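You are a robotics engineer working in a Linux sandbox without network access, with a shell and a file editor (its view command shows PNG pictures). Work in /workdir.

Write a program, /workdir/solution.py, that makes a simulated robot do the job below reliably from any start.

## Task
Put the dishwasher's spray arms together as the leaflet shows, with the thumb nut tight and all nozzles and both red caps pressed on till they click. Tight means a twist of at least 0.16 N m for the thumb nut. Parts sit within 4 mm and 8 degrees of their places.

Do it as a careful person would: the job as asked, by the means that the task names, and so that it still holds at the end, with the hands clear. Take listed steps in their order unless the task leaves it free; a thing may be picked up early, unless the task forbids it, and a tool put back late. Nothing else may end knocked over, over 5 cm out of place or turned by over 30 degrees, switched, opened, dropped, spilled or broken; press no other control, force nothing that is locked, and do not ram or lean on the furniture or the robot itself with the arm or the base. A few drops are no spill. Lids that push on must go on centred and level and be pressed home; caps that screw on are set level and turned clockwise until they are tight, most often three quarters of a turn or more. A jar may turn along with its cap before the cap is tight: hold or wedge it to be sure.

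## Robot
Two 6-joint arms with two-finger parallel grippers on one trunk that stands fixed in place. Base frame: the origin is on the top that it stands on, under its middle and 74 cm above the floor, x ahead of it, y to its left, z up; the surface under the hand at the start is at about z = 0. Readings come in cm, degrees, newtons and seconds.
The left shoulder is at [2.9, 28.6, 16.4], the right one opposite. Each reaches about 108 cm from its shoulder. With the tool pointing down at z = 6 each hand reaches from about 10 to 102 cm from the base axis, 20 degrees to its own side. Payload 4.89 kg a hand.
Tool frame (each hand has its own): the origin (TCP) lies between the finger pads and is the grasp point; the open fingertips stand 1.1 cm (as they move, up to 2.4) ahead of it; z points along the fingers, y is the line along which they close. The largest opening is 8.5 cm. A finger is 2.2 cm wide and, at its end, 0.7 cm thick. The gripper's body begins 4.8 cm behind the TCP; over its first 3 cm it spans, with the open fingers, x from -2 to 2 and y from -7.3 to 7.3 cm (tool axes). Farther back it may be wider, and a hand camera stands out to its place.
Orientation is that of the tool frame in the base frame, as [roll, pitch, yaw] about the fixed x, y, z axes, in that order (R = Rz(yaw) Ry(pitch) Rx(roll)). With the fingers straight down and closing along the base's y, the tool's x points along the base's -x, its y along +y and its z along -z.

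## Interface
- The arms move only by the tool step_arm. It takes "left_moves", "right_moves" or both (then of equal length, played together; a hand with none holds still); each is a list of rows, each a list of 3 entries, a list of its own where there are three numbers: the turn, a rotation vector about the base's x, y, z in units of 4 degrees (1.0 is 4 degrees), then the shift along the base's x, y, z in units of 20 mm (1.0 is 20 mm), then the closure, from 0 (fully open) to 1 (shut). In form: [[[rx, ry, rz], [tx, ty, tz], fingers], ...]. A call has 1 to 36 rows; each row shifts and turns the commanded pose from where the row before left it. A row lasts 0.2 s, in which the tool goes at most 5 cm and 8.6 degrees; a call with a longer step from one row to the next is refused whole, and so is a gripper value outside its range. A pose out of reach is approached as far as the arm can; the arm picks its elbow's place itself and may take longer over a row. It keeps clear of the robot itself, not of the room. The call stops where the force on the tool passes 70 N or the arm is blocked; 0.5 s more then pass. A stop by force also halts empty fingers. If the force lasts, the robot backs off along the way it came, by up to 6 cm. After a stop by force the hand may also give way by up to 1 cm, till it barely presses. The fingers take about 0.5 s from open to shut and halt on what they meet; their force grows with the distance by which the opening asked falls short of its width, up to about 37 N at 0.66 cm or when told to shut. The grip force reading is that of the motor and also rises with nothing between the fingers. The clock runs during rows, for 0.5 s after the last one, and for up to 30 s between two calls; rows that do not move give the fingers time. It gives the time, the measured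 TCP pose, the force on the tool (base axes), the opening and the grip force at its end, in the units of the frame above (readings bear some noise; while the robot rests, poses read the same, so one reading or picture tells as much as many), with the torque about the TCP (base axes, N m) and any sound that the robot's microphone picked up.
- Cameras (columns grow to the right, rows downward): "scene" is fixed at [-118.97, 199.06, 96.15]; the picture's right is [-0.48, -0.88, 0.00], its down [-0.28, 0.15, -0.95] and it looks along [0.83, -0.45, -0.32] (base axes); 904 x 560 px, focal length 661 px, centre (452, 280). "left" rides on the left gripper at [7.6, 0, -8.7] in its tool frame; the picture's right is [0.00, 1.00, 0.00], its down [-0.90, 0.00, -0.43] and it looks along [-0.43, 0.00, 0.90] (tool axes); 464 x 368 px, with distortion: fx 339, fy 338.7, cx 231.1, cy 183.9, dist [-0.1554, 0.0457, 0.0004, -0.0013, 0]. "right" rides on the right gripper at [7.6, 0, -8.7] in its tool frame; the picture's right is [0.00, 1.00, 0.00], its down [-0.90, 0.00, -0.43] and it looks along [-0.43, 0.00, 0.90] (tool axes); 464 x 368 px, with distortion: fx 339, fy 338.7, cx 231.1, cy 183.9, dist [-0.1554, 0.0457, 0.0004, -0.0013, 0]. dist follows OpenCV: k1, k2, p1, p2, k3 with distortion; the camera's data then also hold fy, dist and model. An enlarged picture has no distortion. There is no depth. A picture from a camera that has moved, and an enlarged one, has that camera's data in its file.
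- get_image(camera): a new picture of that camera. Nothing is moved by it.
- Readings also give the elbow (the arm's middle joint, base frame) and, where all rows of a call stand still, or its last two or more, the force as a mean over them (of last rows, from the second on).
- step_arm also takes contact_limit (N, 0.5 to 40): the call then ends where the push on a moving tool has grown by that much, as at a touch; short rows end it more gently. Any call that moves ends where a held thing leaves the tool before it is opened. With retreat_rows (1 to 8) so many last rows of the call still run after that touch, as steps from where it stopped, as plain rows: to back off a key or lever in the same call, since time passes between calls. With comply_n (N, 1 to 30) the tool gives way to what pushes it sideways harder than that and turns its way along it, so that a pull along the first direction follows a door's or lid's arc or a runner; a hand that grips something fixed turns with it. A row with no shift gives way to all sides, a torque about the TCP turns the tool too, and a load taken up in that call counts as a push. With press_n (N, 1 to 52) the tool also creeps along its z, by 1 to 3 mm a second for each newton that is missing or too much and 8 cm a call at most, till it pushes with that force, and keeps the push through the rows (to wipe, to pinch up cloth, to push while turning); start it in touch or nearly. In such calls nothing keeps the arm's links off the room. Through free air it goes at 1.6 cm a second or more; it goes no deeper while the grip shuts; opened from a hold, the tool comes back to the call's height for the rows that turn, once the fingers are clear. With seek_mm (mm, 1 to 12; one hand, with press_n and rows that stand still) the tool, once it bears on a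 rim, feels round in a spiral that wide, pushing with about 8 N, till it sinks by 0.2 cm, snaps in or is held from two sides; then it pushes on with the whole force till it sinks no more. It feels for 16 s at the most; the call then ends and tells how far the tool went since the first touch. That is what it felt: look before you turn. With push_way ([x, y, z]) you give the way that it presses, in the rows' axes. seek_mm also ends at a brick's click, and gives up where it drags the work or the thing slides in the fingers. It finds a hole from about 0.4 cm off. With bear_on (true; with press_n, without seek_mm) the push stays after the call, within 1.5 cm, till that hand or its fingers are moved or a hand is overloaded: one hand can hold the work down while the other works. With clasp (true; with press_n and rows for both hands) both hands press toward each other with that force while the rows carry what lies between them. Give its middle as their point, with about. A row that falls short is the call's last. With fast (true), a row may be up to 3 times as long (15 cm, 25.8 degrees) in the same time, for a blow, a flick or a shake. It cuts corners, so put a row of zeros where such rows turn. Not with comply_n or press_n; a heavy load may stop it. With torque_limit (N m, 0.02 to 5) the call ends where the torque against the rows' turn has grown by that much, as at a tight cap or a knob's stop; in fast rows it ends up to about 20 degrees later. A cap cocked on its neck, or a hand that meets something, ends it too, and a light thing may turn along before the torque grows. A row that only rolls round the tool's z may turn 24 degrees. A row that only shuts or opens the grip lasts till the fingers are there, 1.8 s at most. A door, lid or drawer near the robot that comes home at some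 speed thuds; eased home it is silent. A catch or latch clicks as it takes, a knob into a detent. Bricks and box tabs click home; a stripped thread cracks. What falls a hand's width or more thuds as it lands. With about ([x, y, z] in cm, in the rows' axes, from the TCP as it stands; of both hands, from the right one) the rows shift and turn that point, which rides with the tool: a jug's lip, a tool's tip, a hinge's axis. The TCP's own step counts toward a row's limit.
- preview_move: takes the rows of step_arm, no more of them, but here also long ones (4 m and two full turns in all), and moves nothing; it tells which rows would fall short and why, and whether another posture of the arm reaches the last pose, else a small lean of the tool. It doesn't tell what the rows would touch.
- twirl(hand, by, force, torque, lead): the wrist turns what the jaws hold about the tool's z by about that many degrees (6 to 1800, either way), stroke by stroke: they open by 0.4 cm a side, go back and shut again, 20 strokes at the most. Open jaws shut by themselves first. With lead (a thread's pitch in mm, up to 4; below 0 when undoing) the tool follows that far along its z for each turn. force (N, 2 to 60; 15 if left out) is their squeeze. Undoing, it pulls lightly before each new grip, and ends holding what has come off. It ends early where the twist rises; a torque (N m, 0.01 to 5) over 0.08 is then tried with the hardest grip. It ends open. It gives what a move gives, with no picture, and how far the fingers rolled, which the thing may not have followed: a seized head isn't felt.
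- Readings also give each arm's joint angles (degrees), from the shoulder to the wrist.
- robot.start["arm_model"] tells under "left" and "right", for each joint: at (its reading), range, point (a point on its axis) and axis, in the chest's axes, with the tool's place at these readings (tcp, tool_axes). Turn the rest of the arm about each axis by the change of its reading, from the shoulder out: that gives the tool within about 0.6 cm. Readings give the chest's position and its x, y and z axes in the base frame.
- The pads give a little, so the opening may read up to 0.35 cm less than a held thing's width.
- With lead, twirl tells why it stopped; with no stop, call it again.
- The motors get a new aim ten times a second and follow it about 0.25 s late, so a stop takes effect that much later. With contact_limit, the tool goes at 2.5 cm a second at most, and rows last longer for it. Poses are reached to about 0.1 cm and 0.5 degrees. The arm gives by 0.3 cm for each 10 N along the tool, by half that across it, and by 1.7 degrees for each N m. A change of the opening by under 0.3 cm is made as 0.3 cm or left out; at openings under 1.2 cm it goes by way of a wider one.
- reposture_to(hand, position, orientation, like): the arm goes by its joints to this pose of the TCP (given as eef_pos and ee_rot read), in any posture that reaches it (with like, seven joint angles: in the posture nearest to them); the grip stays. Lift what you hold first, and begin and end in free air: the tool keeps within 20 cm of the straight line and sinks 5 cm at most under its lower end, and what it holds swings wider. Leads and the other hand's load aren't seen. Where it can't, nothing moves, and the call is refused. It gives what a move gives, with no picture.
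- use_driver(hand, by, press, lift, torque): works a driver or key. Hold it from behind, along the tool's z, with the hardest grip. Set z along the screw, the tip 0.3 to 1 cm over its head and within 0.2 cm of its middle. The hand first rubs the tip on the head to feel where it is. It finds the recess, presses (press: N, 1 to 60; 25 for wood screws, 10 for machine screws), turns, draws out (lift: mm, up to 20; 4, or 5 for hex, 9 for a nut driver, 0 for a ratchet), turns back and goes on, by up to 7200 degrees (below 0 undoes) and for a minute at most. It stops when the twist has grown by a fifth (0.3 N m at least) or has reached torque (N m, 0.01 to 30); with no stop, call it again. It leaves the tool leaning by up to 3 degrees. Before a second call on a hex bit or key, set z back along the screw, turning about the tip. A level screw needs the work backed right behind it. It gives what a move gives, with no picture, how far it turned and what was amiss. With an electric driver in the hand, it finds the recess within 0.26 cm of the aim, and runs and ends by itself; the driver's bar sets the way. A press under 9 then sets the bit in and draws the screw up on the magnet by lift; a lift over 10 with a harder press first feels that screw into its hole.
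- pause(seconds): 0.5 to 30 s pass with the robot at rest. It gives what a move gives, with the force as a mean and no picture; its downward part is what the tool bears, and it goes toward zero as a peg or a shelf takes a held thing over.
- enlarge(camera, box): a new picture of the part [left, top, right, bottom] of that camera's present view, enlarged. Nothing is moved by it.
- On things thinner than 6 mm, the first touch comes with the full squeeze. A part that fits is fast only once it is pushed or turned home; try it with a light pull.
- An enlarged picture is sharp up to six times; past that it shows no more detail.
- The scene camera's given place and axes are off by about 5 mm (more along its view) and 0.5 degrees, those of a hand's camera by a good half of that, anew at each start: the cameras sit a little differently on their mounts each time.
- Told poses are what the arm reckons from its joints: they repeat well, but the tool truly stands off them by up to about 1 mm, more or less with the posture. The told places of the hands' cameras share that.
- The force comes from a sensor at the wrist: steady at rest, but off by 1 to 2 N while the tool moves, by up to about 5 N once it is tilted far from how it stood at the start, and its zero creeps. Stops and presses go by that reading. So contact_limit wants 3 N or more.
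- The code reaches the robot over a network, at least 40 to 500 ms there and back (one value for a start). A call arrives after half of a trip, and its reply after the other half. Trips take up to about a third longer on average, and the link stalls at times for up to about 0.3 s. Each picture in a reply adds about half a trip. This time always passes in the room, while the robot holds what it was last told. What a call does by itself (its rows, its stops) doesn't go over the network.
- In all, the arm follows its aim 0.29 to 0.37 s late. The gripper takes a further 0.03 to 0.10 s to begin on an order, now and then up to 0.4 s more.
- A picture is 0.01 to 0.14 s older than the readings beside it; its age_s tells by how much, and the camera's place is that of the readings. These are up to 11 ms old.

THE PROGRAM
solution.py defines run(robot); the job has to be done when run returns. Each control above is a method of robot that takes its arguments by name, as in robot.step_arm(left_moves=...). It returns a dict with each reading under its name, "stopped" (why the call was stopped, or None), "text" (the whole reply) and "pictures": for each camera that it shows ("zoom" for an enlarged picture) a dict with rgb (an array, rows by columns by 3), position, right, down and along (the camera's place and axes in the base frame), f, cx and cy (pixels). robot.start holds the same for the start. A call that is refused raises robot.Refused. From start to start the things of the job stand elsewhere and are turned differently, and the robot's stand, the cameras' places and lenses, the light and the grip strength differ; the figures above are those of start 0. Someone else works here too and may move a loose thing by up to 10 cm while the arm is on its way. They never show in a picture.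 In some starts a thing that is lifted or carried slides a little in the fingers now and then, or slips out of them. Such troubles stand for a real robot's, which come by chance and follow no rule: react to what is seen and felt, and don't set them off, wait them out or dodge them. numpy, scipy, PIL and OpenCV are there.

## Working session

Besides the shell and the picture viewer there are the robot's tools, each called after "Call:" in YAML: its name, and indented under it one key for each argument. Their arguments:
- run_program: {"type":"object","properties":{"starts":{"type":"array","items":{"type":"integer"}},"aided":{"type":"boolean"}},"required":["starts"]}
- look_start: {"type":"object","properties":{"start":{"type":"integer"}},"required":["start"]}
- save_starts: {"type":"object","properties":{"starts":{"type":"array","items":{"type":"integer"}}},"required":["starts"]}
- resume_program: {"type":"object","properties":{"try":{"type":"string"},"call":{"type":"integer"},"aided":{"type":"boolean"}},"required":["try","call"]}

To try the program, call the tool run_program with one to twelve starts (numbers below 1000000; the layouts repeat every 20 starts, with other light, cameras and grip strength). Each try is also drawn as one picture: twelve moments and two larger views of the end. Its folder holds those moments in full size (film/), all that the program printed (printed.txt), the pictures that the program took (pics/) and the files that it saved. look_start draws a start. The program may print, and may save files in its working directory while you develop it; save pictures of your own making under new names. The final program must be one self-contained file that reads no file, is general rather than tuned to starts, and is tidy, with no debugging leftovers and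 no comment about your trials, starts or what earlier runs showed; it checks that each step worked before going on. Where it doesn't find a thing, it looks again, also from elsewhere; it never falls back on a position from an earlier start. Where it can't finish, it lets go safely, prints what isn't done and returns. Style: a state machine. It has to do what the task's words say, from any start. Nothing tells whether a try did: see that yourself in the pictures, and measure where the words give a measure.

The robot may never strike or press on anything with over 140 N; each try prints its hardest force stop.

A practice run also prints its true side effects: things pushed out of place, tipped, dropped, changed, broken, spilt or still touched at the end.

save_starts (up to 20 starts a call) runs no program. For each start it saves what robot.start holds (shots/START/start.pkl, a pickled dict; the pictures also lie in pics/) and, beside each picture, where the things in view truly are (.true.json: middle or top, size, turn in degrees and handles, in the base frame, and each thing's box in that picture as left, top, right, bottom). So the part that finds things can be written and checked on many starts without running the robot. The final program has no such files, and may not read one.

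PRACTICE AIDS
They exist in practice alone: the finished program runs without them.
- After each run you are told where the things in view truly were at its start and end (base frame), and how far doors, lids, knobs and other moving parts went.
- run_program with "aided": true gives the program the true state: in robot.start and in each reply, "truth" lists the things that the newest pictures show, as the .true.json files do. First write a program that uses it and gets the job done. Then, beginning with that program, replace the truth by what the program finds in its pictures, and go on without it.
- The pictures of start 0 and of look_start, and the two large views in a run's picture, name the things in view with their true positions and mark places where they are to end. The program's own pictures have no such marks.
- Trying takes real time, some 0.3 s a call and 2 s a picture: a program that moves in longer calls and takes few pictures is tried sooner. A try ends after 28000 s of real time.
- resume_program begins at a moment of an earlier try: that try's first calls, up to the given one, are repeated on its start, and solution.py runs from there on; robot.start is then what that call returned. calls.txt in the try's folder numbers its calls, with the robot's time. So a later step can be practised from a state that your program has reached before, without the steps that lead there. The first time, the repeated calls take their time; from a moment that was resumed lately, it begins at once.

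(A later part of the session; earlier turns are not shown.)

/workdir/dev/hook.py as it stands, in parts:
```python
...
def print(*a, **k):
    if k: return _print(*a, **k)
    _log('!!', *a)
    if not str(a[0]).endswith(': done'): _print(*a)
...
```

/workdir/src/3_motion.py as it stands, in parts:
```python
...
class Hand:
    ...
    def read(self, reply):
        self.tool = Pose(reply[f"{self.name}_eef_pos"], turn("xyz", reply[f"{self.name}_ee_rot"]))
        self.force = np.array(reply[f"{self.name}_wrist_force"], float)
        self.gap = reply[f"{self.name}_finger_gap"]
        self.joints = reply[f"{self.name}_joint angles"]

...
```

```bash
cd /workdir && python dev/press.py 'runs/018*' | cut -c1-220
```

```text
runs/018_start60
  PRESS_ON r 169 y45 l12 n9 z0 8.67 max 18 snap gave 0.10 -0.04 stub m 0.88 | tilt 0.1 proud -0.03 m 0.82 err [-0.    0.09 -0.  ] tilt 0 
  PRESS_ON r 215 y46 l12 n12 z0 8.66 max 26 snap gave 0.04 0.05 stub m 0.89 | tilt 0.0 proud -0.03 m 0.84 err [-0.01  0.05 -0.  ] tilt 0 
  PRESS_ON n 263 y96 l-0 n15 z0 10.71 max 17 snap gave 0.00 0.01 stub m 0.62 | tilt 0.6 proud -0.02 m 0.87 err [-0.05 -0.01 -0.07] tilt 0 
  PRESS_ON n 296 y96 l-0 n15 z0 10.82 max 19 snap gave 0.01 -0.05 stub m 0.77 | tilt 0.4 proud -0.12 m 0.86 err [ 0.02  0.12 -0.17] tilt 0 
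  PRESS_ON n 329 y96 l-0 n17 z0 10.82 max 25 snap gave -0.08 0.13 stub m 0.79 | tilt 0.8 proud -0.17 m 0.86 err [-0.04  0.16 -0.22] tilt 0 
  PRESS_ON n 382 y92 l-0 n18 z0 10.77 max 31 snap gave -0.05 0.01 stub m 0.67 | tilt 0.5 proud -0.06 m 0.84 err [-0.04  0.1  -0.11] tilt 0 
  PRESS_ON n 419 y-43 l12 n16 z0 10.94 max 29 snap gave 0.07 0.03 stub m 0.82 | tilt 0.7 proud -0.05 m 0.87 err [ 0.05  0.04 -0.1 ] tilt 0 
  PRESS_ON n 454 y-43 l12 n15 z0 10.92 max 26 snap gave 0.04 0.06 stub m 0.82 | tilt 0.4 proud -0.04 m 0.88 err [ 0.16  0.1  -0.09] tilt 0 
runs/018_start61
  PRESS_ON r 156 y45 l22 n7 z0 8.67 max 14 snap gave 0.01 -0.02 stub m 0.85 | tilt 0.4 proud -0.06 m 0.85 err [-0.07  0.02 -0.03] tilt 0 
  PRESS_ON r 201 y46 l22 n11 z0 8.71 max 19 snap gave -0.03 0.06 stub m 0.86 | tilt 0.4 proud -0.05 m 0.84 err [ 0.05 -0.03 -0.03] tilt 0 
  PRESS_ON n 248 y97 l0 n15 z0 10.82 max 22 snap gave 0.02 0.09 stub m 0.76 | tilt 0.4 proud 0.02 m 0.85 err [-0.04 -0.05 -0.03] tilt 0 
  PRESS_ON n 281 y98 l-0 n16 z0 10.88 max 29 snap gave -0.01 0.04 stub m 0.72 | tilt 0.9 proud -0.09 m 0.83 err [-0.09  0.06 -0.14] tilt 0 
  PRESS_ON n 316 y-38 l12 n15 z0 10.90 max 24 snap gave 0.15 -0.05 stub m 0.73 | tilt 0.3 proud -0.02 m 0.79 err [ 0.13  0.05 -0.07] tilt 0 
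  PRESS_ON n 368 y-43 l12 n12 z0 10.95 max 15 snap gave 0.04 -0.00 stub m 0.74 | tilt 0.8 proud -0.09 m 0.90 err [ 0.18  0.02 -0.14] tilt 0 
  PRESS_ON n 400 y-42 l22 n19 z0 11.12 max 34 NO gave 0.11 0.10 stub m 0.84 | tilt 1.0 proud 0.37 m 0.86 err [0.12 0.06 0.02] tilt 1 
  PUSH_HOME  430 y-42 l0 n17 z0 11.98 max 36 snap gave 0.10 -0.07 stub m  | tilt 0.1 proud -0.11 m 0.90 err [ 0.19  0.01 -0.16] tilt 0 ['nozzle: it needed another push']
  PRESS_ON n 465 y-43 l22 n13 z0 10.92 max 18 snap gave -0.03 -0.04 stub m 0.82 | tilt 0.7 proud -0.07 m 0.90 err [ 0.11 -0.   -0.12] tilt 0 
runs/018_start62
runs/018_start63
  PRESS_ON r 149 y44 l22 n11 z0 8.70 max 17 snap gave 0.06 0.08 stub m 0.96 | tilt 0.5 proud -0.07 m 0.87 err [-0.06  0.07 -0.05] tilt 0 
  PRESS_ON r 197 y46 l12 n13 z0 8.60 max 20 snap gave 0.04 0.07 stub m 0.90 | tilt 0.4 proud -0.07 m 0.87 err [-0.03 -0.03 -0.04] tilt 0 
  PRESS_ON n 246 y97 l0 n23 z0 10.80 max 30 NO gave 0.01 -0.09 stub m 0.71 | tilt 0.7 proud 0.28 m 0.83 err [-0.07  0.03 -0.07] tilt 0 
  PUSH_HOME  280 y97 l-0 n17 z0 11.94 max 33 snap gave -0.04 0.06 stub m  | tilt 0.4 proud -0.00 m 0.85 err [-0.05 -0.   -0.06] tilt 0 ['nozzle: it needed another push']
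  PRESS_ON n 313 y97 l-0 n16 z0 10.71 max 24 snap gave 0.06 -0.07 stub m 0.75 | tilt 0.8 proud -0.11 m 0.87 err [-0.07  0.06 -0.16] tilt 0 
  PRESS_ON n 348 y-38 l12 n15 z0 10.92 max 21 snap gave 0.10 -0.01 stub m 0.72 | tilt 0.7 proud -0.12 m 0.90 err [ 0.04 -0.04 -0.17] tilt 0 
  PRESS_ON n 400 y-42 l12 n12 z0 10.77 max 14 snap gave 0.06 0.12 stub m 0.79 | tilt 1.1 proud -0.12 m 0.85 err [ 0.07  0.04 -0.17] tilt 0 
  PRESS_ON n 432 y-42 l22 n14 z0 11.10 max 22 snap gave 0.01 -0.03 stub m 0.84 | tilt 0.8 proud -0.06 m 0.88 err [ 0.05 -0.1  -0.11] tilt 0 
  PRESS_ON n 466 y-42 l22 n15 z0 10.97 max 22 snap gave 0.06 -0.00 stub m 0.76 | tilt 0.6 proud -0.14 m 0.87 err [ 0.06  0.01 -0.19] tilt 0 
runs/018_start64
  PRESS_ON r 150 y45 l22 n13 z0 8.66 max 25 snap gave -0.02 -0.01 stub m 0.89 | tilt 1.0 proud -0.08 m 0.82 err [ 0.04 -0.08 -0.06] tilt 0 
  PRESS_ON r 201 y46 l22 n15 z0 9.19 max 24 snap gave 0.09 0.03 stub m 0.89 | tilt 0.9 proud -0.07 m 0.84 err [ 0.04 -0.06 -0.04] tilt 0 
  PRESS_ON n 252 y95 l-0 n14 z0 10.74 max 19 snap gave 0.02 0.04 stub m 0.76 | tilt 0.6 proud -0.15 m 0.90 err [-0.01  0.04 -0.2 ] tilt 0 
  PRESS_ON n 284 y95 l0 n15 z0 10.72 max 19 snap gave 0.02 0.05 stub m 0.75 | tilt 0.5 proud -0.00 m 0.90 err [ 0.03 -0.03 -0.05] tilt 0 
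  PRESS_ON n 318 y-40 l12 n19 z0 10.98 max 30 snap gave 0.06 -0.06 stub m 0.78 | tilt 0.2 proud -0.15 m 0.94 err [ 0.11 -0.05 -0.2 ] tilt 0 
  PRESS_ON n 374 y-44 l12 n18 z0 10.94 max 30 snap gave 0.01 -0.06 stub m 0.71 | tilt 0.1 proud -0.04 m 0.88 err [ 0.04 -0.07 -0.09] tilt 0 
  PRESS_ON n 412 y-44 l22 n15 z0 10.96 max 22 snap gave 0.06 -0.02 stub m 0.78 | tilt 0.5 proud -0.07 m 0.91 err [ 0.02 -0.03 -0.12] tilt 0 
  PRESS_ON n 447 y-44 l22 n14 z0 10.96 max 19 snap gave 0.03 -0.05 stub m 0.64 | tilt 0.9 proud -0.15 m 0.90 err [ 0.03 -0.07 -0.2 ] tilt 0 
runs/018_start65
  PRESS_ON r 150 y-90 l-0 n14 z0 8.43 max 26 snap gave -0.06 0.01 stub m 0.71 | tilt 0.5 proud -0.02 m 0.78 err [ 0.08 -0.07  0.01] tilt 0 
  PRESS_ON r 201 y45 l12 n9 z0 8.64 max 17 snap gave 0.04 0.06 stub m 0.81 | tilt 0.5 proud -0.07 m 0.87 err [ 0.03 -0.01 -0.04] tilt 0 
  PRESS_ON n 246 y97 l0 n14 z0 10.62 max 17 snap gave -0.04 0.06 stub m 0.78 | tilt 0.2 proud -0.07 m 0.91 err [-0.02  0.02 -0.12] tilt 0 
  PRESS_ON n 278 y97 l-0 n14 z0 10.82 max 16 snap gave -0.07 -0.01 stub m 0.80 | tilt 0.3 proud -0.06 m 0.91 err [-0.    0.03 -0.11] tilt 0 
  PRESS_ON n 310 y96 l0 n18 z0 10.72 max 24 snap gave -0.04 0.01 stub m 0.79 | tilt 0.6 proud 0.01 m 0.89 err [ 0.07  0.03 -0.04] tilt 0 
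  PRESS_ON n 364 y93 l0 n16 z0 10.74 max 22 snap gave -0.03 -0.02 stub m 0.77 | tilt 0.1 proud -0.05 m 0.88 err [-0.01  0.03 -0.1 ] tilt 0 
  PRESS_ON n 399 y-42 l12 n21 z0 10.98 max 33 NO gave 0.06 -0.04 stub m 0.73 | tilt 0.8 proud 0.24 m 0.86 err [ 0.07  0.04 -0.11] tilt 2 
  PUSH_HOME  431 y-42 l-0 n16 z0 11.98 max 31 snap gave 0.21 0.12 stub m  | tilt 0.3 proud -0.04 m 0.90 err [ 0.06  0.06 -0.09] tilt 0 ['nozzle: it needed another push']
  PRESS_ON n 481 y94 l-1 n19 z0 11.03 max 29 snap gave -0.13 0.15 stub m 0.78 | tilt 0.1 proud 0.05 m 0.90 err [-0.01 -0.03 -0.  ] tilt 1 
runs/018_start66
  PRESS_ON r 150 y45 l12 n11 z0 8.67 max 20 snap gave 0.08 0.01 stub m 0.68 | tilt 0.5 proud -0.03 m 0.80 err [-0.08  0.04 -0.01] tilt 0 
  PRESS_ON r 198 y46 l12 n10 z0 8.64 max 17 snap gave 0.09 0.03 stub m 0.70 | tilt 0.3 proud -0.03 m 0.78 err [-0.1   0.07 -0.01] tilt 0 
  PRESS_ON n 244 y96 l-0 n16 z0 10.66 max 19 snap gave -0.04 -0.07 stub m 0.77 | tilt 0.4 proud 0.04 m 0.87 err [ 0.05 -0.06 -0.01] tilt 0 
  PRESS_ON n 278 y96 l0 n22 z0 10.75 max 29 NO gave -0.06 -0.03 stub m 0.76 | tilt 1.8 proud 0.29 m 0.88 err [-0.04  0.07 -0.06] tilt 1 
  PUSH_HOME  311 y96 l-0 n16 z0 11.96 max 31 snap gave -0.06 -0.06 stub m  | tilt 0.7 proud -0.08 m 0.86 err [-0.05  0.06 -0.13] tilt 0 ['nozzle: it needed another push']
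  PRESS_ON n 343 y96 l0 n16 z0 10.72 max 25 snap gave 0.04 -0.02 stub m 0.80 | tilt 0.9 proud -0.07 m 0.89 err [ 0.    0.06 -0.12] tilt 0 
  PRESS_ON n 395 y92 l0 n15 z0 10.65 max 21 snap gave 0.08 0.07 stub m 0.73 | tilt 0.3 proud -0.06 m 0.87 err [ 0.02  0.07 -0.11] tilt 0 
  PRESS_ON n 429 y-43 l12 n12 z0 10.79 max 12 snap gave 0.01 0.02 stub m 0.81 | tilt 0.5 proud -0.13 m 0.91 err [ 0.07 -0.04 -0.18] tilt 0 
  PRESS_ON n 460 y-43 l12 n17 z0 10.95 max 22 snap gave 0.10 -0.05 stub m 0.75 | tilt 0.1 proud -0.09 m 0.93 err [-0.01 -0.01 -0.14] tilt 0 
runs/018_start67
  PRESS_ON r 151 y45 l12 n16 z0 9.23 max 22 snap gave 0.05 0.08 stub m 0.85 | tilt 0.2 proud -0.01 m 0.74 err [-0.05  0.11  0.01] tilt 0 
  PRESS_ON r 204 y45 l12 n8 z0 8.73 max 12 snap gave -0.01 0.07 stub m 0.81 | tilt 0.5 proud -0.02 m 0.79 err [-0.04  0.14  0.  ] tilt 0 
  PRESS_ON n 248 y96 l0 n20 z0 10.87 max 29 snap gave 0.03 0.02 stub m 0.68 | tilt 0.2 proud 0.03 m 0.87 err [-0.04  0.04 -0.02] tilt 0 
  PRESS_ON n 286 y97 l0 n19 z0 10.71 max 30 snap gave -0.05 0.06 stub m 0.71 | tilt 1.0 proud -0.09 m 0.85 err [-0.04  0.13 -0.14] tilt 0 
  PRESS_ON n 323 y96 l-0 n22 z0 10.80 max 30 NO gave -0.05 0.01 stub m 0.67 | tilt 3.4 proud 0.22 m 0.88 err [-0.03  0.15 -0.13] tilt 3 
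  PUSH_HOME  356 y96 l-0 n16 z0 11.98 max 31 snap gave -0.17 -0.04 stub m  | tilt 3.4 proud 0.00 m 0.86 err [ 0.03  0.1  -0.05] tilt 3 ['nozzle: it needed another push']
  PRESS_ON n 406 y93 l-0 n23 z0 10.77 max 30 NO gave -0.01 -0.06 stub m 0.60 | tilt 1.0 proud 0.21 m 0.81 err [ 0.02  0.18 -0.14] tilt 0 
  PUSH_HOME  440 y93 l0 n16 z0 11.97 max 32 snap gave -0.01 -0.04 stub m  | tilt 0.4 proud -0.00 m 0.83 err [ 0.02  0.08 -0.05] tilt 0 ['nozzle: it needed another push']
  PRESS_ON n 473 y-42 l12 n15 z0 10.98 max 18 snap gave 0.09 0.02 stub m 0.73 | tilt 0.5 proud -0.01 m 0.87 err [-0.01  0.01 -0.06] tilt 0 
  PRESS_ON n 507 y-42 l12 n22 z0 10.97 max 30 NO gave 0.13 -0.05 stub m 0.79 | tilt 2.5 proud 0.37 m 0.92 err [-0.    0.07  0.02] tilt 2 
  PUSH_HOME  540 y-42 l0 n18 z0 11.97 max 32 snap gave 0.02 0.06 stub m  | tilt 1.5 proud -0.01 m 0.90 err [ 0.02  0.02 -0.06] tilt 1 ['nozzle: it needed another push']
runs/018_start80
  PRESS_ON r 151 y45 l12 n12 z0 8.77 max 19 snap gave 0.09 -0.04 stub m 0.77 | tilt 0.2 proud -0.00 m 0.80 err [-0.05  0.03  0.02] tilt 0 
  PRESS_ON r 200 y46 l12 n16 z0 9.29 max 24 snap gave 0.00 0.13 stub m 0.84 | tilt 0.9 proud -0.01 m 0.80 err [-0.07  0.09  0.02] tilt 0 
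  PRESS_ON n 252 y95 l-0 n16 z0 10.85 max 28 snap gave 0.00 0.06 stub m 0.76 | tilt 0.5 proud 0.02 m 0.88 err [-0.01 -0.   -0.03] tilt 0 
  PRESS_ON n 286 y94 l0 n17 z0 10.83 max 27 snap gave -0.01 -0.06 stub m 0.76 | tilt 0.6 proud 0.01 m 0.87 err [-0.    0.07 -0.04] tilt 0 
  PRESS_ON n 321 y94 l-0 n15 z0 10.86 max 24 snap gave -0.05 -0.03 stub m 0.76 | tilt 0.4 proud -0.17 m 0.90 err [-0.06  0.16 -0.22] tilt 0 
  PRESS_ON n 372 y92 l-0 n15 z0 10.73 max 19 snap gave -0.05 0.02 stub m 0.75 | tilt 1.2 proud 0.14 m 0.91 err [-0.06 -0.01  0.09] tilt 0 
  PRESS_ON n 406 y-44 l12 n22 z0 11.05 max 30 NO gave 0.17 -0.10 stub m 0.80 | tilt 0.4 proud 0.26 m 0.87 err [ 0.09 -0.06 -0.09] tilt 1 
  PUSH_HOME  439 y-43 l-0 n13 z0 11.91 max 22 snap gave 0.04 0.08 stub m  | tilt 1.6 proud 0.09 m 0.90 err [-0.03  0.03  0.04] tilt 1 ['nozzle: it needed another push']
  PRESS_ON n 469 y-44 l12 n20 z0 11.03 max 29 snap gave 0.09 -0.09 stub m 0.81 | tilt 1.5 proud 0.04 m 0.90 err [ 0.01  0.01 -0.01] tilt 2 
runs/018_start81
  PRESS_ON r 165 y45 l22 n13 z0 8.68 max 26 snap gave 0.01 0.01 stub m 0.83 | tilt 0.8 proud -0.06 m 0.84 err [ 0.02  0.07 -0.04] tilt 0 
  PRESS_ON r 216 y46 l22 n12 z0 8.48 max 23 snap gave 0.07 0.03 stub m 0.80 | tilt 0.9 proud -0.06 m 0.83 err [-0.    0.07 -0.03] tilt 0 
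  PRESS_ON n 264 y96 l0 n17 z0 10.75 max 26 snap gave -0.03 -0.04 stub m 0.81 | tilt 0.5 proud -0.08 m 0.87 err [-0.03  0.05 -0.13] tilt 0 
  PRESS_ON n 299 y97 l0 n14 z0 10.70 max 19 snap gave -0.02 -0.04 stub m 0.78 | tilt 0.6 proud -0.02 m 0.87 err [-0.01  0.12 -0.07] tilt 0 
  PRESS_ON n 332 y-38 l12 n18 z0 10.94 max 27 snap gave 0.04 -0.10 stub m 0.75 | tilt 0.9 proud -0.12 m 0.88 err [ 0.03 -0.06 -0.17] tilt 0 
  PRESS_ON n 387 y-42 l12 n15 z0 10.91 max 18 snap gave 0.05 -0.01 stub m 0.76 | tilt 0.6 proud 0.02 m 0.92 err [-0.02 -0.07 -0.03] tilt 0 
  PRESS_ON n 422 y-41 l22 n14 z0 10.89 max 20 snap gave 0.04 -0.03 stub m 0.84 | tilt 0.2 proud 0.04 m 0.90 err [-0.02  0.02 -0.01] tilt 0 
  PRESS_ON n 456 y-41 l22 n22 z0 10.98 max 30 NO gave 0.03 -0.12 stub m 0.82 | tilt 3.2 proud 0.39 m 0.88 err [-0.11 -0.    0.03] tilt 3 
  PUSH_HOME  489 y-41 l0 n18 z0 11.92 max 32 snap gave 0.09 -0.07 stub m  | tilt 0.8 proud -0.10 m 0.87 err [-0.04 -0.03 -0.15] tilt 1 ['nozzle: it needed another push']
runs/018_start82
  PRESS_ON r 148 y45 l12 n10 z0 8.72 max 12 snap gave -0.06 -0.03 stub m 0.85 | tilt 0.1 proud -0.02 m 0.83 err [0.02 0.1  0.01] tilt 0 
  PRESS_ON r 195 y46 l12 n14 z0 8.68 max 21 snap gave -0.08 0.06 stub m 0.88 | tilt 0.6 proud -0.02 m 0.85 err [0.01 0.09 0.  ] tilt 0 
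  PRESS_ON n 245 y95 l0 n16 z0 10.74 max 23 snap gave -0.00 -0.03 stub m 0.77 | tilt 0.4 proud -0.05 m 0.90 err [-0.1   0.06 -0.1 ] tilt 0 
  PRESS_ON n 279 y95 l0 n14 z0 10.77 max 21 snap gave -0.08 -0.01 stub m 0.80 | tilt 0.6 proud 0.07 m 0.87 err [ 0.   -0.05  0.02] tilt 0 
  PRESS_ON n 311 y94 l-0 n15 z0 10.71 max 22 snap gave -0.05 -0.04 stub m 0.79 | tilt 0.4 proud -0.08 m 0.87 err [-0.09  0.07 -0.13] tilt 0 
  PRESS_ON n 362 y92 l0 n14 z0 10.74 max 22 snap gave -0.07 0.00 stub m 0.80 | tilt 0.7 proud -0.16 m 0.89 err [-0.08  0.1  -0.21] tilt 0 
  PRESS_ON n 395 y-44 l12 n16 z0 10.99 max 26 snap gave 0.06 -0.02 stub m 0.81 | tilt 0.2 proud 0.00 m 0.91 err [ 0.06  0.01 -0.05] tilt 0 
  PRESS_ON n 430 y-44 l12 n14 z0 10.99 max 24 snap gave 0.06 -0.01 stub m 0.76 | tilt 0.3 proud 0.07 m 0.90 err [0.03 0.07 0.02] tilt 0 
runs/018_start83
  PRESS_ON r 149 y45 l22 n13 z0 8.74 max 27 snap gave -0.02 0.02 stub m 0.92 | tilt 1.0 proud -0.09 m 0.88 err [-0.09  0.07 -0.07] tilt 0 
  PRESS_ON r 199 y46 l12 n7 z0 8.60 max 13 snap gave 0.08 0.01 stub m 0.88 | tilt 0.8 proud -0.08 m 0.85 err [-0.03  0.05 -0.06] tilt 0 
  PRESS_ON n 242 y96 l0 n15 z0 10.89 max 18 snap gave -0.10 -0.01 stub m 0.77 | tilt 0.3 proud 0.19 m 0.88 err [0.01 0.05 0.04] tilt 0 
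  PRESS_ON n 275 y96 l0 n17 z0 10.85 max 24 snap gave -0.05 0.01 stub m 0.77 | tilt 0.7 proud 0.06 m 0.88 err [0.05 0.03 0.01] tilt 0 
  PRESS_ON n 311 y-39 l12 n23 z0 11.11 max 30 NO gave 0.06 -0.06 stub m 0.78 | tilt 6.4 proud 0.52 m 0.91 err [0.04 0.04 0.16] tilt 6 
  PUSH_HOME  352 y-39 l0 n20 z0 11.98 max 33 snap gave 0.12 -0.02 stub m  | tilt 2.0 proud 0.18 m 0.94 err [ 0.02 -0.01  0.13] tilt 2 ['nozzle: it needed another push']
  PUSH_HOME  381 y-39 l0 n17 z0 11.59 max 29 NO gave 0.24 -0.11 stub m  | tilt 0.4 proud 0.17 m 0.95 err [ 0.03 -0.    0.12] tilt 1 ['nozzle: it needed another push']
  PUSH_HOME  407 y-39 l0 n18 z0 11.58 max 30 NO gave 0.18 -0.12 stub m  | tilt 0.1 proud 0.16 m 0.94 err [0.08 0.   0.11] tilt 0 ['nozzle: it needed another push']
  PUSH_HOME  434 y-39 l-0 n16 z0 11.57 max 31 NO gave 0.11 -0.12 stub m  | tilt 0.1 proud 0.16 m 0.94 err [ 0.06 -0.    0.11] tilt 0 ['nozzle: it needed another push']
  PUSH_HOME  459 y-39 l-0 n18 z0 11.58 max 32 NO gave 0.20 -0.08 stub m  | tilt 1.0 proud -0.00 m 0.93 err [ 0.14 -0.08 -0.05] tilt 0 ['nozzle: it needed another push']
  PRESS_ON n 512 y-42 l12 n17 z0 11.05 max 27 snap gave 0.01 0.03 stub m 0.80 | tilt 0.3 proud 0.14 m 0.91 err [0.05 0.01 0.09] tilt 0 
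  PRESS_ON n 549 y-43 l22 n22 z0 11.09 max 37 NO gave 0.07 -0.02 stub m 0.84 | tilt 4.2 proud 0.44 m 0.94 err [-0.    0.07  0.09] tilt 4 
  PUSH_HOME  582 y-43 l0 n12 z0 11.93 max 22 snap gave 0.03 0.06 stub m  | tilt 1.7 proud 0.11 m 0.92 err [ 0.07 -0.06  0.06] tilt 2 ['nozzle: it needed another push']
  PRESS_ON n 612 y-42 l22 n14 z0 11.01 max 19 snap gave 0.11 -0.03 stub m 0.87 | tilt 0.8 proud 0.11 m 0.92 err [0.1  0.02 0.06] tilt 0 
```

```bash
cd /workdir && awk '/PRESS_ON nozzle right call 311/,/call 407/' runs/018_start83/log.txt | cut -c1-250
```

```text
== PRESS_ON nozzle right call 311 t 582.0 cpu 22
  #313 585.6  r [ 25.41 -18.18  13.81] [-39.2  12.2  -0.1] F[ 0.  -0.9  0.3] g1.50  
    fit [314] assembly [21.55 -3.51  0.  ] yaw 5.6 tilt 0.0 moved [0.02 0.03 0.  ] m 0.60 err [ 0.05 -0.01 -0.05] tilt 0
    fit [314] stub [ 22.78 -16.05   7.5 ] yaw -84.4 tilt 0.0 moved [-0.  0.  0.] m 0.78 
    held [315] nozzle [ 25.11 -17.91  10.97] tilt 0.2 moved [-0.04  0.02 -0.07] err [ 0.11 -0.01  0.12] tilt 0
  #316 588.1  r [ 23.1  -16.38  12.14] [-39.1  11.9  -0.2] F[ 0.6 -0.3  0.4] g1.50  
  #317 589.7  r [ 23.19 -16.33  11.14] [-39.1  11.9  -0.2] F[ 0.3 -0.3 -0.8] g1.50 {'contact_limit': 3} ['stopped in row 5 (right hand): the force on the tool changed by as much as was asked; the commanded pose now l']
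  #318 590.7  l [20.49  7.21  8.22] [-84.7   0.    0.2] F[ 0.6 -0.2  1.2] g1.53 r [ 23.11 -16.33  11.11] [-39.1  11.9  -0.2] F[ 1.3 -1.1  1.8] g1.50  
  #319 591.8  l [20.49  7.21  8.22] [-84.7   0.    0.2] F[0.1 0.5 3.2] g1.53 r [ 23.12 -16.33  11.11] [-39.1  11.9  -0.2] F[ 0.3 -1.1  3.5] g1.50  
  #320 592.7  l [20.48  7.2   8.21] [-84.6   0.1   0.1] F[-0.3  0.8  6.3] g1.53 r [ 23.14 -16.33  11.09] [-39.1  12.   -0.2] F[ 0.  -1.2  6.4] g1.50  
  #321 593.6  l [20.48  7.2   8.21] [-84.6   0.1   0.1] F[-0.3  1.   6.3] g1.53 r [ 23.15 -16.33  11.09] [-39.1  12.   -0.2] F[ 0.  -1.3  6.3] g1.50  
  #322 594.6  l [20.49  7.19  8.22] [-84.6   0.1   0.1] F[-0.1  0.6  6.2] g1.53 r [ 23.16 -16.37  11.07] [-39.1  12.1   0. ] F[-0.2  1.3  6. ] g1.50  
  #323 595.5  l [20.5   7.19  8.22] [-84.7   0.1   0.2] F[0.5 0.6 6. ] g1.53 r [ 23.12 -16.36  11.08] [-39.1  11.9  -0.1] F[ 1.3 -1.3  6.3] g1.50  
  #324 596.4  l [20.49  7.19  8.22] [-84.6   0.1   0.2] F[0.1 0.4 6.1] g1.53 r [ 23.15 -16.36  11.07] [-39.1  12.   -0.2] F[ 0.7 -1.3  6.6] g1.50  
  #325 597.4  l [20.49  7.19  8.22] [-84.6   0.1   0.2] F[0.  0.6 6.1] g1.53 r [ 23.15 -16.36  11.07] [-39.1  12.   -0.2] F[ 0.6 -1.3  6.5] g1.50  
  #326 598.3  l [20.5   7.19  8.22] [-84.6   0.1   0.1] F[-0.7  1.6  9.2] g1.53 r [ 23.16 -16.4   11.05] [-39.1  12.1   0. ] F[-0.5  0.8  8.1] g1.50  
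  #327 599.2  l [20.51  7.2   8.2 ] [-84.7   0.    0.2] F[-0.7  2.7 11.2] g1.53 r [ 23.12 -16.39  11.07] [-39.1  12.   -0.1] F[ 0.3 -1.9  9.4] g1.50  
  #328 600.2  l [20.49  7.18  8.22] [-84.6   0.2   0.1] F[-2.3  3.6 14.2] g1.53 r [ 23.16 -16.41  11.02] [-39.1  12.2   0. ] F[-1.9  0.4 13.8] g1.50  
  #329 601.1  l [20.51  7.18  8.23] [-84.7   0.2   0.2] F[-1.9  3.7 17.7] g1.53 r [ 23.11 -16.4   10.93] [-39.1  12.2   0. ] F[-0.4  0.  17.5] g1.50  
  #330 602.0  l [20.53  7.18  8.23] [-84.8   0.1   0.2] F[-2.9  5.8 22.6] g1.56 r [ 23.09 -16.41  10.91] [-39.1  12.2   0. ] F[-0.9 -0.3 20.6] g1.50  
  #331 602.9  l [20.51  7.18  8.2 ] [-84.7  -0.1   0.4] F[-2.   5.5 24.6] g1.56 r [ 23.11 -16.39  10.74] [-39.1  12.1  -0.1] F[-0.7 -1.9 22.2] g1.50  
  #332 603.9  l [20.51  7.18  8.22] [-84.7   0.    0.4] F[-2.1  5.4 25.2] g1.53 r [ 23.11 -16.41  10.71] [-39.   12.2   0.1] F[-0.8 -0.2 23.3] g1.50  
  #333 604.8  l [20.54  7.16  8.19] [-84.8  -0.1   0.3] F[-3.3  5.5 27.1] g1.56 r [ 23.06 -16.42  10.56] [-39.1  12.1   0.1] F[-0.7 -1.4 26.3] g1.50  
  #334 605.7  l [20.53  7.15  8.18] [-84.7  -0.3   0.4] F[-2.7  2.3 27.7] g1.53 r [ 23.1  -16.42  10.48] [-39.   12.2   0.1] F[-1.  -1.  27.5] g1.50  
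  #335 606.7  l [20.54  7.14  8.1 ] [-84.7  -0.3   0.4] F[-1.5  2.1 27.9] g1.53 r [ 23.07 -16.45  10.39] [-39.   12.1   0.2] F[-0.2 -1.3 28.6] g1.50  
  #336 607.6  l [20.54  7.14  8.1 ] [-84.7  -0.3   0.4] F[-1.4  2.3 27.7] g1.53 r [ 23.09 -16.47  10.27] [-39.   12.1   0.2] F[-0.2 -1.  30.3] g1.50  
  #337 608.5  l [20.56  7.13  8.01] [-84.7  -0.3   0.4] F[-1.   2.1 28.2] g1.53 r [ 23.12 -16.46  10.13] [-39.   12.1   0.2] F[ 0.2 -1.5 30.1] g1.50  
  #338 609.5  l [20.56  7.13  8.01] [-84.7  -0.3   0.4] F[-1.1  1.9 28.1] g1.53 r [ 23.13 -16.46   9.94] [-39.   12.1   0.2] F[ 0.  -1.5 29.5] g1.50  
  #339 610.4  l [20.58  7.13  8.01] [-84.8  -0.3   0.4] F[-0.4  2.2 28. ] g1.53 r [ 23.11 -16.47   9.79] [-39.   12.    0.3] F[ 1.2 -1.7 29.9] g1.50  
  #340 611.7  l [20.46  7.14  8.13] [-85.   -0.1   0.2] F[ 1.3 -4.   0.1] g1.53 r [ 22.91 -16.48   9.86] [-39.2  12.    0.1] F[ 2.8  2.7 -1.6] g1.50  
  #341 613.7  r [ 22.94 -16.39   9.8 ] [-39.1  12.1   0.1] F[ 0.1 -0.9  0.3] g2.65  
  #342 614.8  l [20.45  7.21  8.14] [-84.7   0.1   0.1] F[ 1.1 -0.1  0.1] g2.21  
  #343 615.9  l [20.44  7.21  8.15] [-84.7   0.1   0.1] F[0.8 0.4 0.2] g1.56  
== CHECK nozzle right call 343 t 615.9 cpu 23
  #344 617.7  r [ 20.79 -14.52  12.99] [-39.2  -0.2   0.1] F[-0.2  0.2  0.1] g2.65  
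    fit [345] placed nozzle [ 22.55 -15.92   8.02] yaw -85.2 tilt 6.4 proud 0.52 m 0.91 err [0.04 0.04 0.16] tilt 6
== STRAIGHTEN nozzle right call 345 t 617.7 cpu 23
  #346 619.5  r [ 22.51 -15.94  12.89] [-39.2  -0.1   0. ] F[-0.5 -0.2  0.2] g3.03  
  #347 621.5  r [ 22.53 -15.95  10.92] [-39.2  -0.1   0. ] F[-0.6  0.1  0.9] g3.03 {'contact_limit': 6} 
  #348 622.6  r [ 22.53 -15.93  10.94] [-39.2  -0.1   0.1] F[-0.5  0.8  1.6] g1.50  
  #349 623.7  r [ 22.36 -15.76  10.93] [-39.2  -5.8   0.3] F[-1.1  2.4  0.4] g1.50  
  #350 624.8  r [ 22.35 -15.75  10.93] [-39.2  -6.1  -0.1] F[-0.5  0.3  0.3] g2.65  
!! nozzle: it sat askew
== CHECK nozzle right call 350 t 624.8 cpu 23
  #351 626.2  r [ 20.63 -14.39  13.  ] [-39.2   0.1  -0. ] F[-0.2 -0.3  0.8] g2.65  
    fit [352] placed nozzle [ 22.62 -15.9    8.06] yaw -84.8 tilt 0.5 proud 0.56 m 0.90 err [0.03 0.1  0.11] tilt 1
== PUSH_HOME nozzle right call 352 t 626.2 cpu 24
  #353 627.8  r [ 20.63 -14.4   12.99] [-39.2   0.1  -0. ] F[-0.1 -0.2  0.5] g0.00  
  #354 629.1  r [ 22.61 -15.94  13.45] [-39.2   0.1  -0. ] F[-0.6  0.3  0.5] g0.00  
  #355 631.0  r [ 22.64 -15.94  11.99] [-39.2   0.1  -0. ] F[-1.   0.9  1.1] g0.00 {'contact_limit': 3} ['stopped in row 6 (right hand): the force on the tool changed by as much as was asked; the commanded pose now l']
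  #356 631.9  l [20.45  7.21  8.17] [-84.7   0.1   0.1] F[0.1 0.7 3.4] g1.53 r [ 22.64 -15.94  11.98] [-39.2   0.   -0. ] F[-1.3  0.3  3.3] g0.00  
  #357 632.8  l [20.46  7.21  8.17] [-84.7   0.1   0.1] F[-0.6  1.   6.5] g1.53 r [ 22.66 -15.94  11.97] [-39.2   0.   -0. ] F[-1.9 -0.3  6. ] g0.00  
  #358 633.7  l [20.46  7.2   8.17] [-84.7   0.1   0.1] F[-0.3  0.9  6.4] g1.53 r [ 22.66 -15.94  11.97] [-39.2   0.   -0. ] F[-1.5 -0.3  5.8] g0.00  
  #359 634.7  l [20.46  7.2   8.17] [-84.7   0.1   0.1] F[-0.4  1.   6.3] g1.53 r [ 22.67 -15.94  11.97] [-39.2   0.   -0. ] F[-1.2 -0.1  5.8] g0.00  
  #360 635.6  l [20.48  7.19  8.19] [-84.8   0.2   0.2] F[-0.1  2.1  8.7] g1.53 r [ 22.61 -15.96  11.94] [-39.2  -0.1  -0. ] F[-0.6 -1.   8.2] g0.00  
  #361 636.5  l [20.5   7.2   8.18] [-84.9   0.1   0.2] F[-0.3  1.9  8.7] g1.53 r [ 22.61 -15.95  11.95] [-39.2  -0.1  -0. ] F[-0.5 -0.8  8.5] g0.00  
  #362 637.4  l [20.5   7.18  8.2 ] [-84.8   0.2   0.1] F[-0.5  0.8  9.1] g1.53 r [ 22.64 -15.97  11.94] [-39.2   0.1   0.1] F[-1.3  1.9  7.9] g0.00  
  #363 638.4  l [20.5   7.17  8.2 ] [-84.8   0.2   0.1] F[-0.3  0.7  9. ] g1.53 r [ 22.64 -15.99  11.94] [-39.2   0.1   0.1] F[-1.3  1.8  8. ] g0.00  
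  #364 639.3  l [20.51  7.17  8.19] [-84.9   0.1   0.2] F[-0.1  0.7  8.7] g1.53 r [ 22.62 -15.98  11.95] [-39.2  -0.1  -0. ] F[-0.5 -0.6  8.8] g0.00  
  #365 640.2  l [20.48  7.16  8.21] [-84.8   0.3   0.3] F[ 0.5  1.3 12. ] g1.53 r [ 22.63 -15.98  11.89] [-39.2  -0.2   0.1] F[-0.6 -1.6 13.2] g0.00  
  #366 641.1  l [20.51  7.17  8.2 ] [-84.8   0.2   0.1] F[-1.6  3.3 17.2] g1.53 r [ 22.64 -15.97  11.88] [-39.2  -0.1   0.1] F[-1.5 -1.9 16.5] g0.00  
  #367 642.1  l [20.52  7.13  8.24] [-84.7   0.1   0.3] F[-0.7  3.4 20.6] g1.53 r [ 22.66 -16.02  11.81] [-39.2  -0.1   0.2] F[-1.5 -0.6 20.3] g0.00  
  #368 643.0  l [20.53  7.13  8.24] [-84.7  -0.1   0.3] F[-1.6  2.2 24.8] g1.53 r [ 22.7  -15.98  11.77] [-39.2  -0.2   0.1] F[-1.7 -1.9 24.5] g0.00  
  #369 643.9  l [20.56  7.11  8.24] [-84.8  -0.2   0.4] F[-1.4  2.7 27.2] g1.53 r [ 22.66 -15.97  11.74] [-39.2  -0.2   0.2] F[-0.9 -1.4 26.6] g0.00  
  #370 644.9  l [20.6   7.08  8.16] [-84.9  -0.2   0.4] F[-1.6  2.2 27.4] g1.53 r [ 22.66 -16.    11.65] [-39.2  -0.2   0.3] F[-0.9 -1.2 28. ] g0.00  
  #371 645.8  l [20.6   7.07  8.16] [-84.9  -0.3   0.4] F[-1.5  1.9 27.5] g1.53 r [ 22.68 -15.99  11.55] [-39.2  -0.3   0.3] F[-0.5 -1.2 30.7] g0.00  
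  #372 646.7  l [20.6   7.07  7.96] [-84.9  -0.2   0.4] F[-1.4  2.3 27.3] g1.53 r [ 22.69 -16.04  11.47] [-39.2  -0.2   0.4] F[-0.7  0.1 31.1] g0.00  
  #373 647.6  l [20.6   7.07  7.96] [-84.9  -0.3   0.4] F[-1.7  1.9 27.4] g1.53 r [ 22.69 -16.04  11.36] [-39.2  -0.2   0.3] F[-0.2 -0.7 32.6] g0.00  
  #374 648.5  l [20.6   7.06  7.96] [-84.9  -0.3   0.4] F[-1.7  2.  27.5] g1.53 r [ 22.69 -16.03  11.2 ] [-39.2  -0.2   0.3] F[-0.7 -1.6 33.2] g0.00  
  #375 649.9  l [20.47  7.12  8.04] [-84.7   0.3   0.1] F[ 1.  -5.4 -0.4] g1.53 r [ 22.52 -16.18  11.24] [-39.2   0.1  -0.1] F[-0.8  0.1  0.5] g0.00  ['heard: snap']
  #376 651.0  r [ 22.5  -16.19  12.31] [-39.2   0.1  -0.1] F[-0.8  0.   0.6] g0.00  
  #377 652.1  r [ 22.5  -16.19  12.31] [-39.2   0.1   0. ] F[-0.8  0.4  0.5] g2.99  
  #378 653.7  l [20.47  7.12  8.03] [-84.7   0.3   0.1] F[ 0.2  0.1 -0.4] g2.21  
  #379 654.8  l [20.47  7.12  8.03] [-84.7   0.3   0.1] F[ 0.6  0.3 -0.3] g1.53  
!! nozzle: it needed another push
== CHECK nozzle right call 379 t 654.8 cpu 24
  #380 656.1  r [ 20.77 -14.34  12.93] [-39.2   0.    0. ] F[-0.4 -0.3  0.7] g2.99  
    fit [381] placed nozzle [ 22.63 -15.94   7.68] yaw -84.7 tilt 2.0 proud 0.18 m 0.94 err [ 0.02 -0.01  0.13] tilt 2
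== PUSH_HOME nozzle right call 381 t 656.1 cpu 24
  #382 657.9  r [ 20.77 -14.35  12.92] [-39.2   0.1  -0.1] F[-0.4 -0.1  0.9] g0.00  
  #383 659.2  r [ 22.65 -15.96  13.41] [-39.2   0.1   0. ] F[-0.7  0.5  0.3] g0.00  
  #384 661.2  r [ 22.71 -15.97  11.6 ] [-39.2   0.1  -0.1] F[-0.2  0.3  1.2] g0.00 {'contact_limit': 3} ['stopped in row 6 (right hand): the force on the tool changed by as much as was asked; the commanded pose now l']
  #385 662.1  l [20.47  7.12  8.04] [-84.7   0.3   0.1] F[-0.1  1.2  2.8] g1.53 r [ 22.72 -15.97  11.59] [-39.2   0.1   0. ] F[-0.6  0.1  3.1] g0.00  
  #386 663.0  l [20.48  7.12  8.04] [-84.7   0.3   0. ] F[-0.5  1.7  5.8] g1.53 r [ 22.73 -15.97  11.58] [-39.2   0.    0. ] F[-0.8 -0.9  6.2] g0.00  
  #387 664.0  l [20.48  7.11  8.04] [-84.7   0.3   0. ] F[-0.1  1.6  5.7] g1.53 r [ 22.74 -15.97  11.58] [-39.2   0.    0. ] F[-1.  -0.9  6. ] g0.00  
  #388 664.9  l [20.49  7.11  8.04] [-84.7   0.3   0.1] F[-0.3  1.4  5.5] g1.53 r [ 22.74 -15.98  11.58] [-39.2   0.    0. ] F[-1.  -0.8  5.9] g0.00  
  #389 665.8  l [20.49  7.11  8.04] [-84.7   0.3   0.1] F[-0.2  1.6  5.4] g1.53 r [ 22.75 -15.98  11.58] [-39.2   0.    0. ] F[-0.5 -1.   5.9] g0.00  
  #390 666.7  l [20.49  7.11  8.04] [-84.7   0.3   0.1] F[0.  1.4 5.3] g1.53 r [ 22.75 -15.98  11.58] [-39.2   0.    0. ] F[-0.6 -0.8  6. ] g0.00  
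  #391 667.7  l [20.49  7.1   8.06] [-84.7   0.4   0.1] F[0.  0.8 5.7] g1.53 r [ 22.76 -16.01  11.57] [-39.2   0.1   0.1] F[-0.7  1.9  5.2] g0.00  
  #392 668.6  l [20.49  7.08  8.07] [-84.6   0.5   0. ] F[-0.1 -0.3  6.5] g1.53 r [ 22.78 -15.99  11.58] [-39.2   0.   -0. ] F[-1.4 -1.3  8.4] g0.00  
  #393 669.5  l [20.51  7.08  8.07] [-84.7   0.5   0.1] F[-0.5  1.7 10.8] g1.53 r [ 22.74 -16.01  11.56] [-39.2   0.    0.2] F[-0.4  0.6 10.9] g0.00  
  #394 670.5  l [20.55  7.05  8.08] [-84.6   0.4  -0. ] F[-1.9  2.2 14. ] g1.53 r [ 22.8  -16.01  11.55] [-39.2   0.   -0. ] F[-1.9 -2.4 14.5] g0.00  
  #395 671.4  l [20.53  7.03  8.12] [-84.6   0.4   0.2] F[-0.2  2.4 17.9] g1.53 r [ 22.79 -16.05  11.45] [-39.2  -0.1   0.2] F[-0.9 -0.9 17.6] g0.00  
  #396 672.3  l [20.57  7.03  8.12] [-84.8   0.2   0.2] F[-3.2  1.9 22.4] g1.53 r [ 22.78 -16.06  11.43] [-39.2   0.    0.2] F[-2.1 -0.9 21.6] g0.00  
  #397 673.3  l [20.55  7.02  8.15] [-84.7   0.1   0.3] F[-2.6  2.5 25. ] g1.53 r [ 22.8  -16.07  11.4 ] [-39.2   0.    0.2] F[-2.  -1.6 24.1] g0.00  
  #398 674.2  l [20.56  7.01  8.15] [-84.8   0.    0.3] F[-2.2  3.1 27.3] g1.53 r [ 22.76 -16.1   11.33] [-39.2  -0.1   0.3] F[-0.9 -2.1 26.7] g0.00  
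  #399 675.1  l [20.54  7.    8.05] [-84.7  -0.1   0.3] F[-2.4  2.2 27.2] g1.53 r [ 22.79 -16.12  11.26] [-39.2  -0.1   0.3] F[-1.8 -3.1 29.3] g0.00  
  #400 676.0  l [20.55  6.95  7.95] [-84.7  -0.1   0.3] F[-1.7  2.1 27.2] g1.53 r [ 22.77 -16.2   11.1 ] [-39.2  -0.1   0.3] F[-1.4 -2.2 29.7] g0.00  
  #401 677.4  l [20.46  7.06  8.03] [-84.6   0.    0.1] F[ 1.  -0.4  1.1] g1.53 r [ 22.62 -16.28  11.19] [-39.2   0.1  -0. ] F[-0.3  0.4  0.5] g0.00  
  #402 678.5  r [ 22.59 -16.31  12.22] [-39.2   0.1  -0. ] F[-0.2  0.2  0.1] g0.00  
  #403 679.8  r [ 22.59 -16.31  12.22] [-39.2   0.1  -0. ] F[ 0.  -0.1  0.2] g2.99  
  #404 681.0  l [20.48  7.15  8.04] [-84.6   0.1   0.1] F[ 0.7  0.6 -0.2] g2.21  
  #405 682.1  l [20.48  7.14  8.04] [-84.6   0.1   0.1] F[0.6 0.8 0.1] g1.53  
!! nozzle: it needed another push
== CHECK nozzle right call 405 t 682.1 cpu 24
  #406 683.4  r [ 20.75 -14.37  13.01] [-39.2   0.   -0. ] F[-0.1  0.   0.8] g2.99  
    fit [407] placed nozzle [ 22.63 -15.91   7.67] yaw -84.8 tilt 0.4 proud 0.17 m 0.95 err [ 0.03 -0.    0.12] tilt 1
== PUSH_HOME nozzle right call 407 t 683.4 cpu 25
```

```bash
cd /workdir && grep -n "met something" -B12 -A6 runs/018_start60/log.txt | cut -c1-260 | head -80; grep -h '!!' runs/018*/log.txt | grep -v ': done' | sort | uniq -c
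```

```text
79-== CHECK wash arm left call 69 t 115.9 cpu 12
80-  #70 117.7  l [24.55  2.97 13.53] [0.1 0.1 0.2] F[-0.3  0.3  0.6] g5.01  
81-    fit [71] placed wash arm [27.09  2.92  4.06] yaw 0.1 tilt 0.0 proud 0.06 m 0.72 err [-0.01  0.12  0.09] tilt 0
82-!! wash arm: done
83-== PICK rinse arm right call 71 t 117.7 cpu 12
84-  #72 121.9  l [34.95 42.02 23.99] [0.1 0.2 0.2] F[-1.2 -0.4 -0.3] g5.01  
85-  #74 124.8  r [ 37.48 -26.6    7.38] [0.  0.2 0.1] F[ 0.  -0.2  0.9] g4.71  
86-    fit [75] rinse arm [ 37.99 -27.53   0.4 ] yaw 179.7 tilt 0.0 moved [0.01 0.01 0.  ] m 0.31 err [ 1.99  1.57 -0.05] tilt 0
87-  #76 126.3  r [ 37.97 -27.53   7.4 ] [0.  0.2 0.1] F[-0.3 -0.1  0. ] g4.71  
88-    fit [77] rinse arm [ 37.69 -27.54   0.4 ] yaw 179.6 tilt 0.0 moved [ 0.07  0.04 -0.  ] m 0.26 err [ 1.69  1.56 -0.05] tilt 0
89-  #78 127.9  r [ 37.67 -27.59   6.58] [-0.4 -0.2  0. ] F[ 0.1 -0.2  0.1] g4.71  
90-  #79 130.3  r [ 37.73 -27.59   4.18] [-0.4 -0.2 -0.1] F[-0.6  0.4  2.1] g4.71 {'contact_limit': 8} ['stopped in row 9 (right hand): the force on the tool changed by as much as was asked; the commanded pose now l']
91:!! rinse arm: the fingers met something
92-== PICK rinse arm right call 79 t 130.3 cpu 13
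93-  #81 132.6  r [ 37.58 -27.53   7.38] [-0.4  0.3  0.1] F[-0.6  0.   0.5] g4.71  
94-    fit [82] rinse arm [ 37.65 -27.52   0.4 ] yaw 179.7 tilt 0.0 moved [-0.09  0.03  0.  ] m 0.26 err [ 1.65  1.58 -0.05] tilt 0
95-  #83 134.2  r [ 37.58 -27.54   6.53] [-0.4  0.3  0.1] F[0.1 0.3 1. ] g4.71  
96-  #84 136.5  r [ 37.67 -27.56   4.16] [-0.4  0.3 -0. ] F[-0.4  0.5  1.6] g4.71 {'contact_limit': 8} ['stopped in row 8 (right hand): the force on the tool changed by as much as was asked; the commanded pose now l']
97:!! rinse arm: the fingers met something
98-== PICK rinse arm right call 84 t 136.5 cpu 13
99-  #87 139.1  r [ 37.94 -27.43   7.55] [-0.3 11.7  0. ] F[-0.4  0.1  0.6] g4.71  
100-    fit [88] rinse arm [ 36.98 -27.9    0.39] yaw 179.3 tilt 0.0 moved [ 0.02 -0.   -0.01] m 0.30 err [ 0.98  1.2  -0.06] tilt 0
101-  #89 140.6  r [ 37.37 -27.85   7.55] [-0.3 11.7  0. ] F[0.2 0.2 0.4] g4.71  
102-    fit [90] rinse arm [ 36.09 -29.05   0.36] yaw 179.7 tilt 0.0 moved [ 0.02 -0.04 -0.03] m 0.72 err [ 0.09  0.05 -0.09] tilt 0
103-  #91 142.2  r [ 36.43 -28.98   7.43] [-0.3 11.7  0. ] F[-0.1  0.4  0.2] g4.71  
      1 !! Not done: nozzle
      1 !! Not done: wash arm, rinse arm, thumb nut, red cap, red cap, nozzle, nozzle, nozzle, nozzle, nozzle, nozzle
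     10 !! The spray arms are together.
      1 !! bearing ring: it is not where it was
      1 !! nozzle: it is not where it was
     15 !! nozzle: it needed another push
      1 !! nozzle: it sat askew
      2 !! rinse arm: the fingers met something
      1 !! wash arm: it slipped out of the fingers
      1 !! wash arm: the foot has moved
      1 !! wash arm: the foot is nowhere to be seen
```

```bash
cd /workdir && ls runs/018_start62 | head -20; for r in runs/01[4-8]*; do python - "$r" <<'E'
import sys,re,numpy as np
r=sys.argv[1]
try: L=open(r+'/log.txt').read().split('\n')
except: print(r,'nolog'); sys.exit()
out=[];n=0;t=0
for l in L:
    m=re.match(r'\s+#\d+ ([\d.]+)',l)
    if m:t=m.group(1)
    if l.startswith('    held'):
        n+=1
        m=re.search(r'held \S+ (.*?) \[.*moved \[([^]]*)\]',l); v=np.array(m.group(2).split(),float)
        if abs(v[2])>0.15: out.append('%s slid %s t%s'%(m.group(1),v,t))
    if 'slipped' in l or 'not where' in l or 'has moved' in l: out.append(l+' t%s'%t)
print(r[5:],n,out)
E
done
```

```text
calls.txt
film
film.png
fits.pkl
job0019.pkl
job0027.pkl
job0035.pkl
job0037.pkl
job0044.pkl
job0052.pkl
job0054.pkl
job0061.pkl
job0067.pkl
log.txt
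pics
printed.txt
solution.py
v0002.pkl
v0003.pkl
v0005.pkl
014_start20 0 []
014_start21 0 []
014_start22 0 []
014_start23 0 []
014_start24 0 []
014_start25 0 []
014_start26 0 []
014_start27 0 []
015_start40 0 ['!! filter screen: it slipped out of the fingers t51.8']
015_start41 0 ['!! filter screen: it is not where it was t44.9']
015_start42 0 []
015_start43 0 []
016_start44 0 []
016_start45 0 ['!! filter screen: it slipped out of the fingers t52.1']
016_start46 0 []
016_start47 0 ['!! wash arm: it is not where it was t118.8']
017_start47 6 ['nozzle slid [ 0.06 -0.01 -0.16] t622.2']
018_start60 13 []
018_start61 13 []
018_start62 3 ['wash arm slid [0.09 0.04 0.48] t120.5', '!! wash arm: it slipped out of the fingers t127.5', '!! wash arm: the foot has moved t129.2']
018_start63 13 []
018_start64 13 ['nozzle slid [-0.1  -0.05  0.21] t751.5']
018_start65 13 ['wash arm slid [0.02 0.01 0.21] t112.5', 'thumb nut slid [-0.01  0.    0.2 ] t165.9', '!! nozzle: it is not where it was t750.2']
018_start66 13 ['nozzle slid [-0.12  0.01  0.16] t793.8', 'nozzle slid [-0.1   0.01  0.17] t833.2']
018_start67 13 []
018_start80 13 []
018_start81 13 ['!! bearing ring: it is not where it was t68.2']
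018_start82 13 []
018_start83 13 []
```

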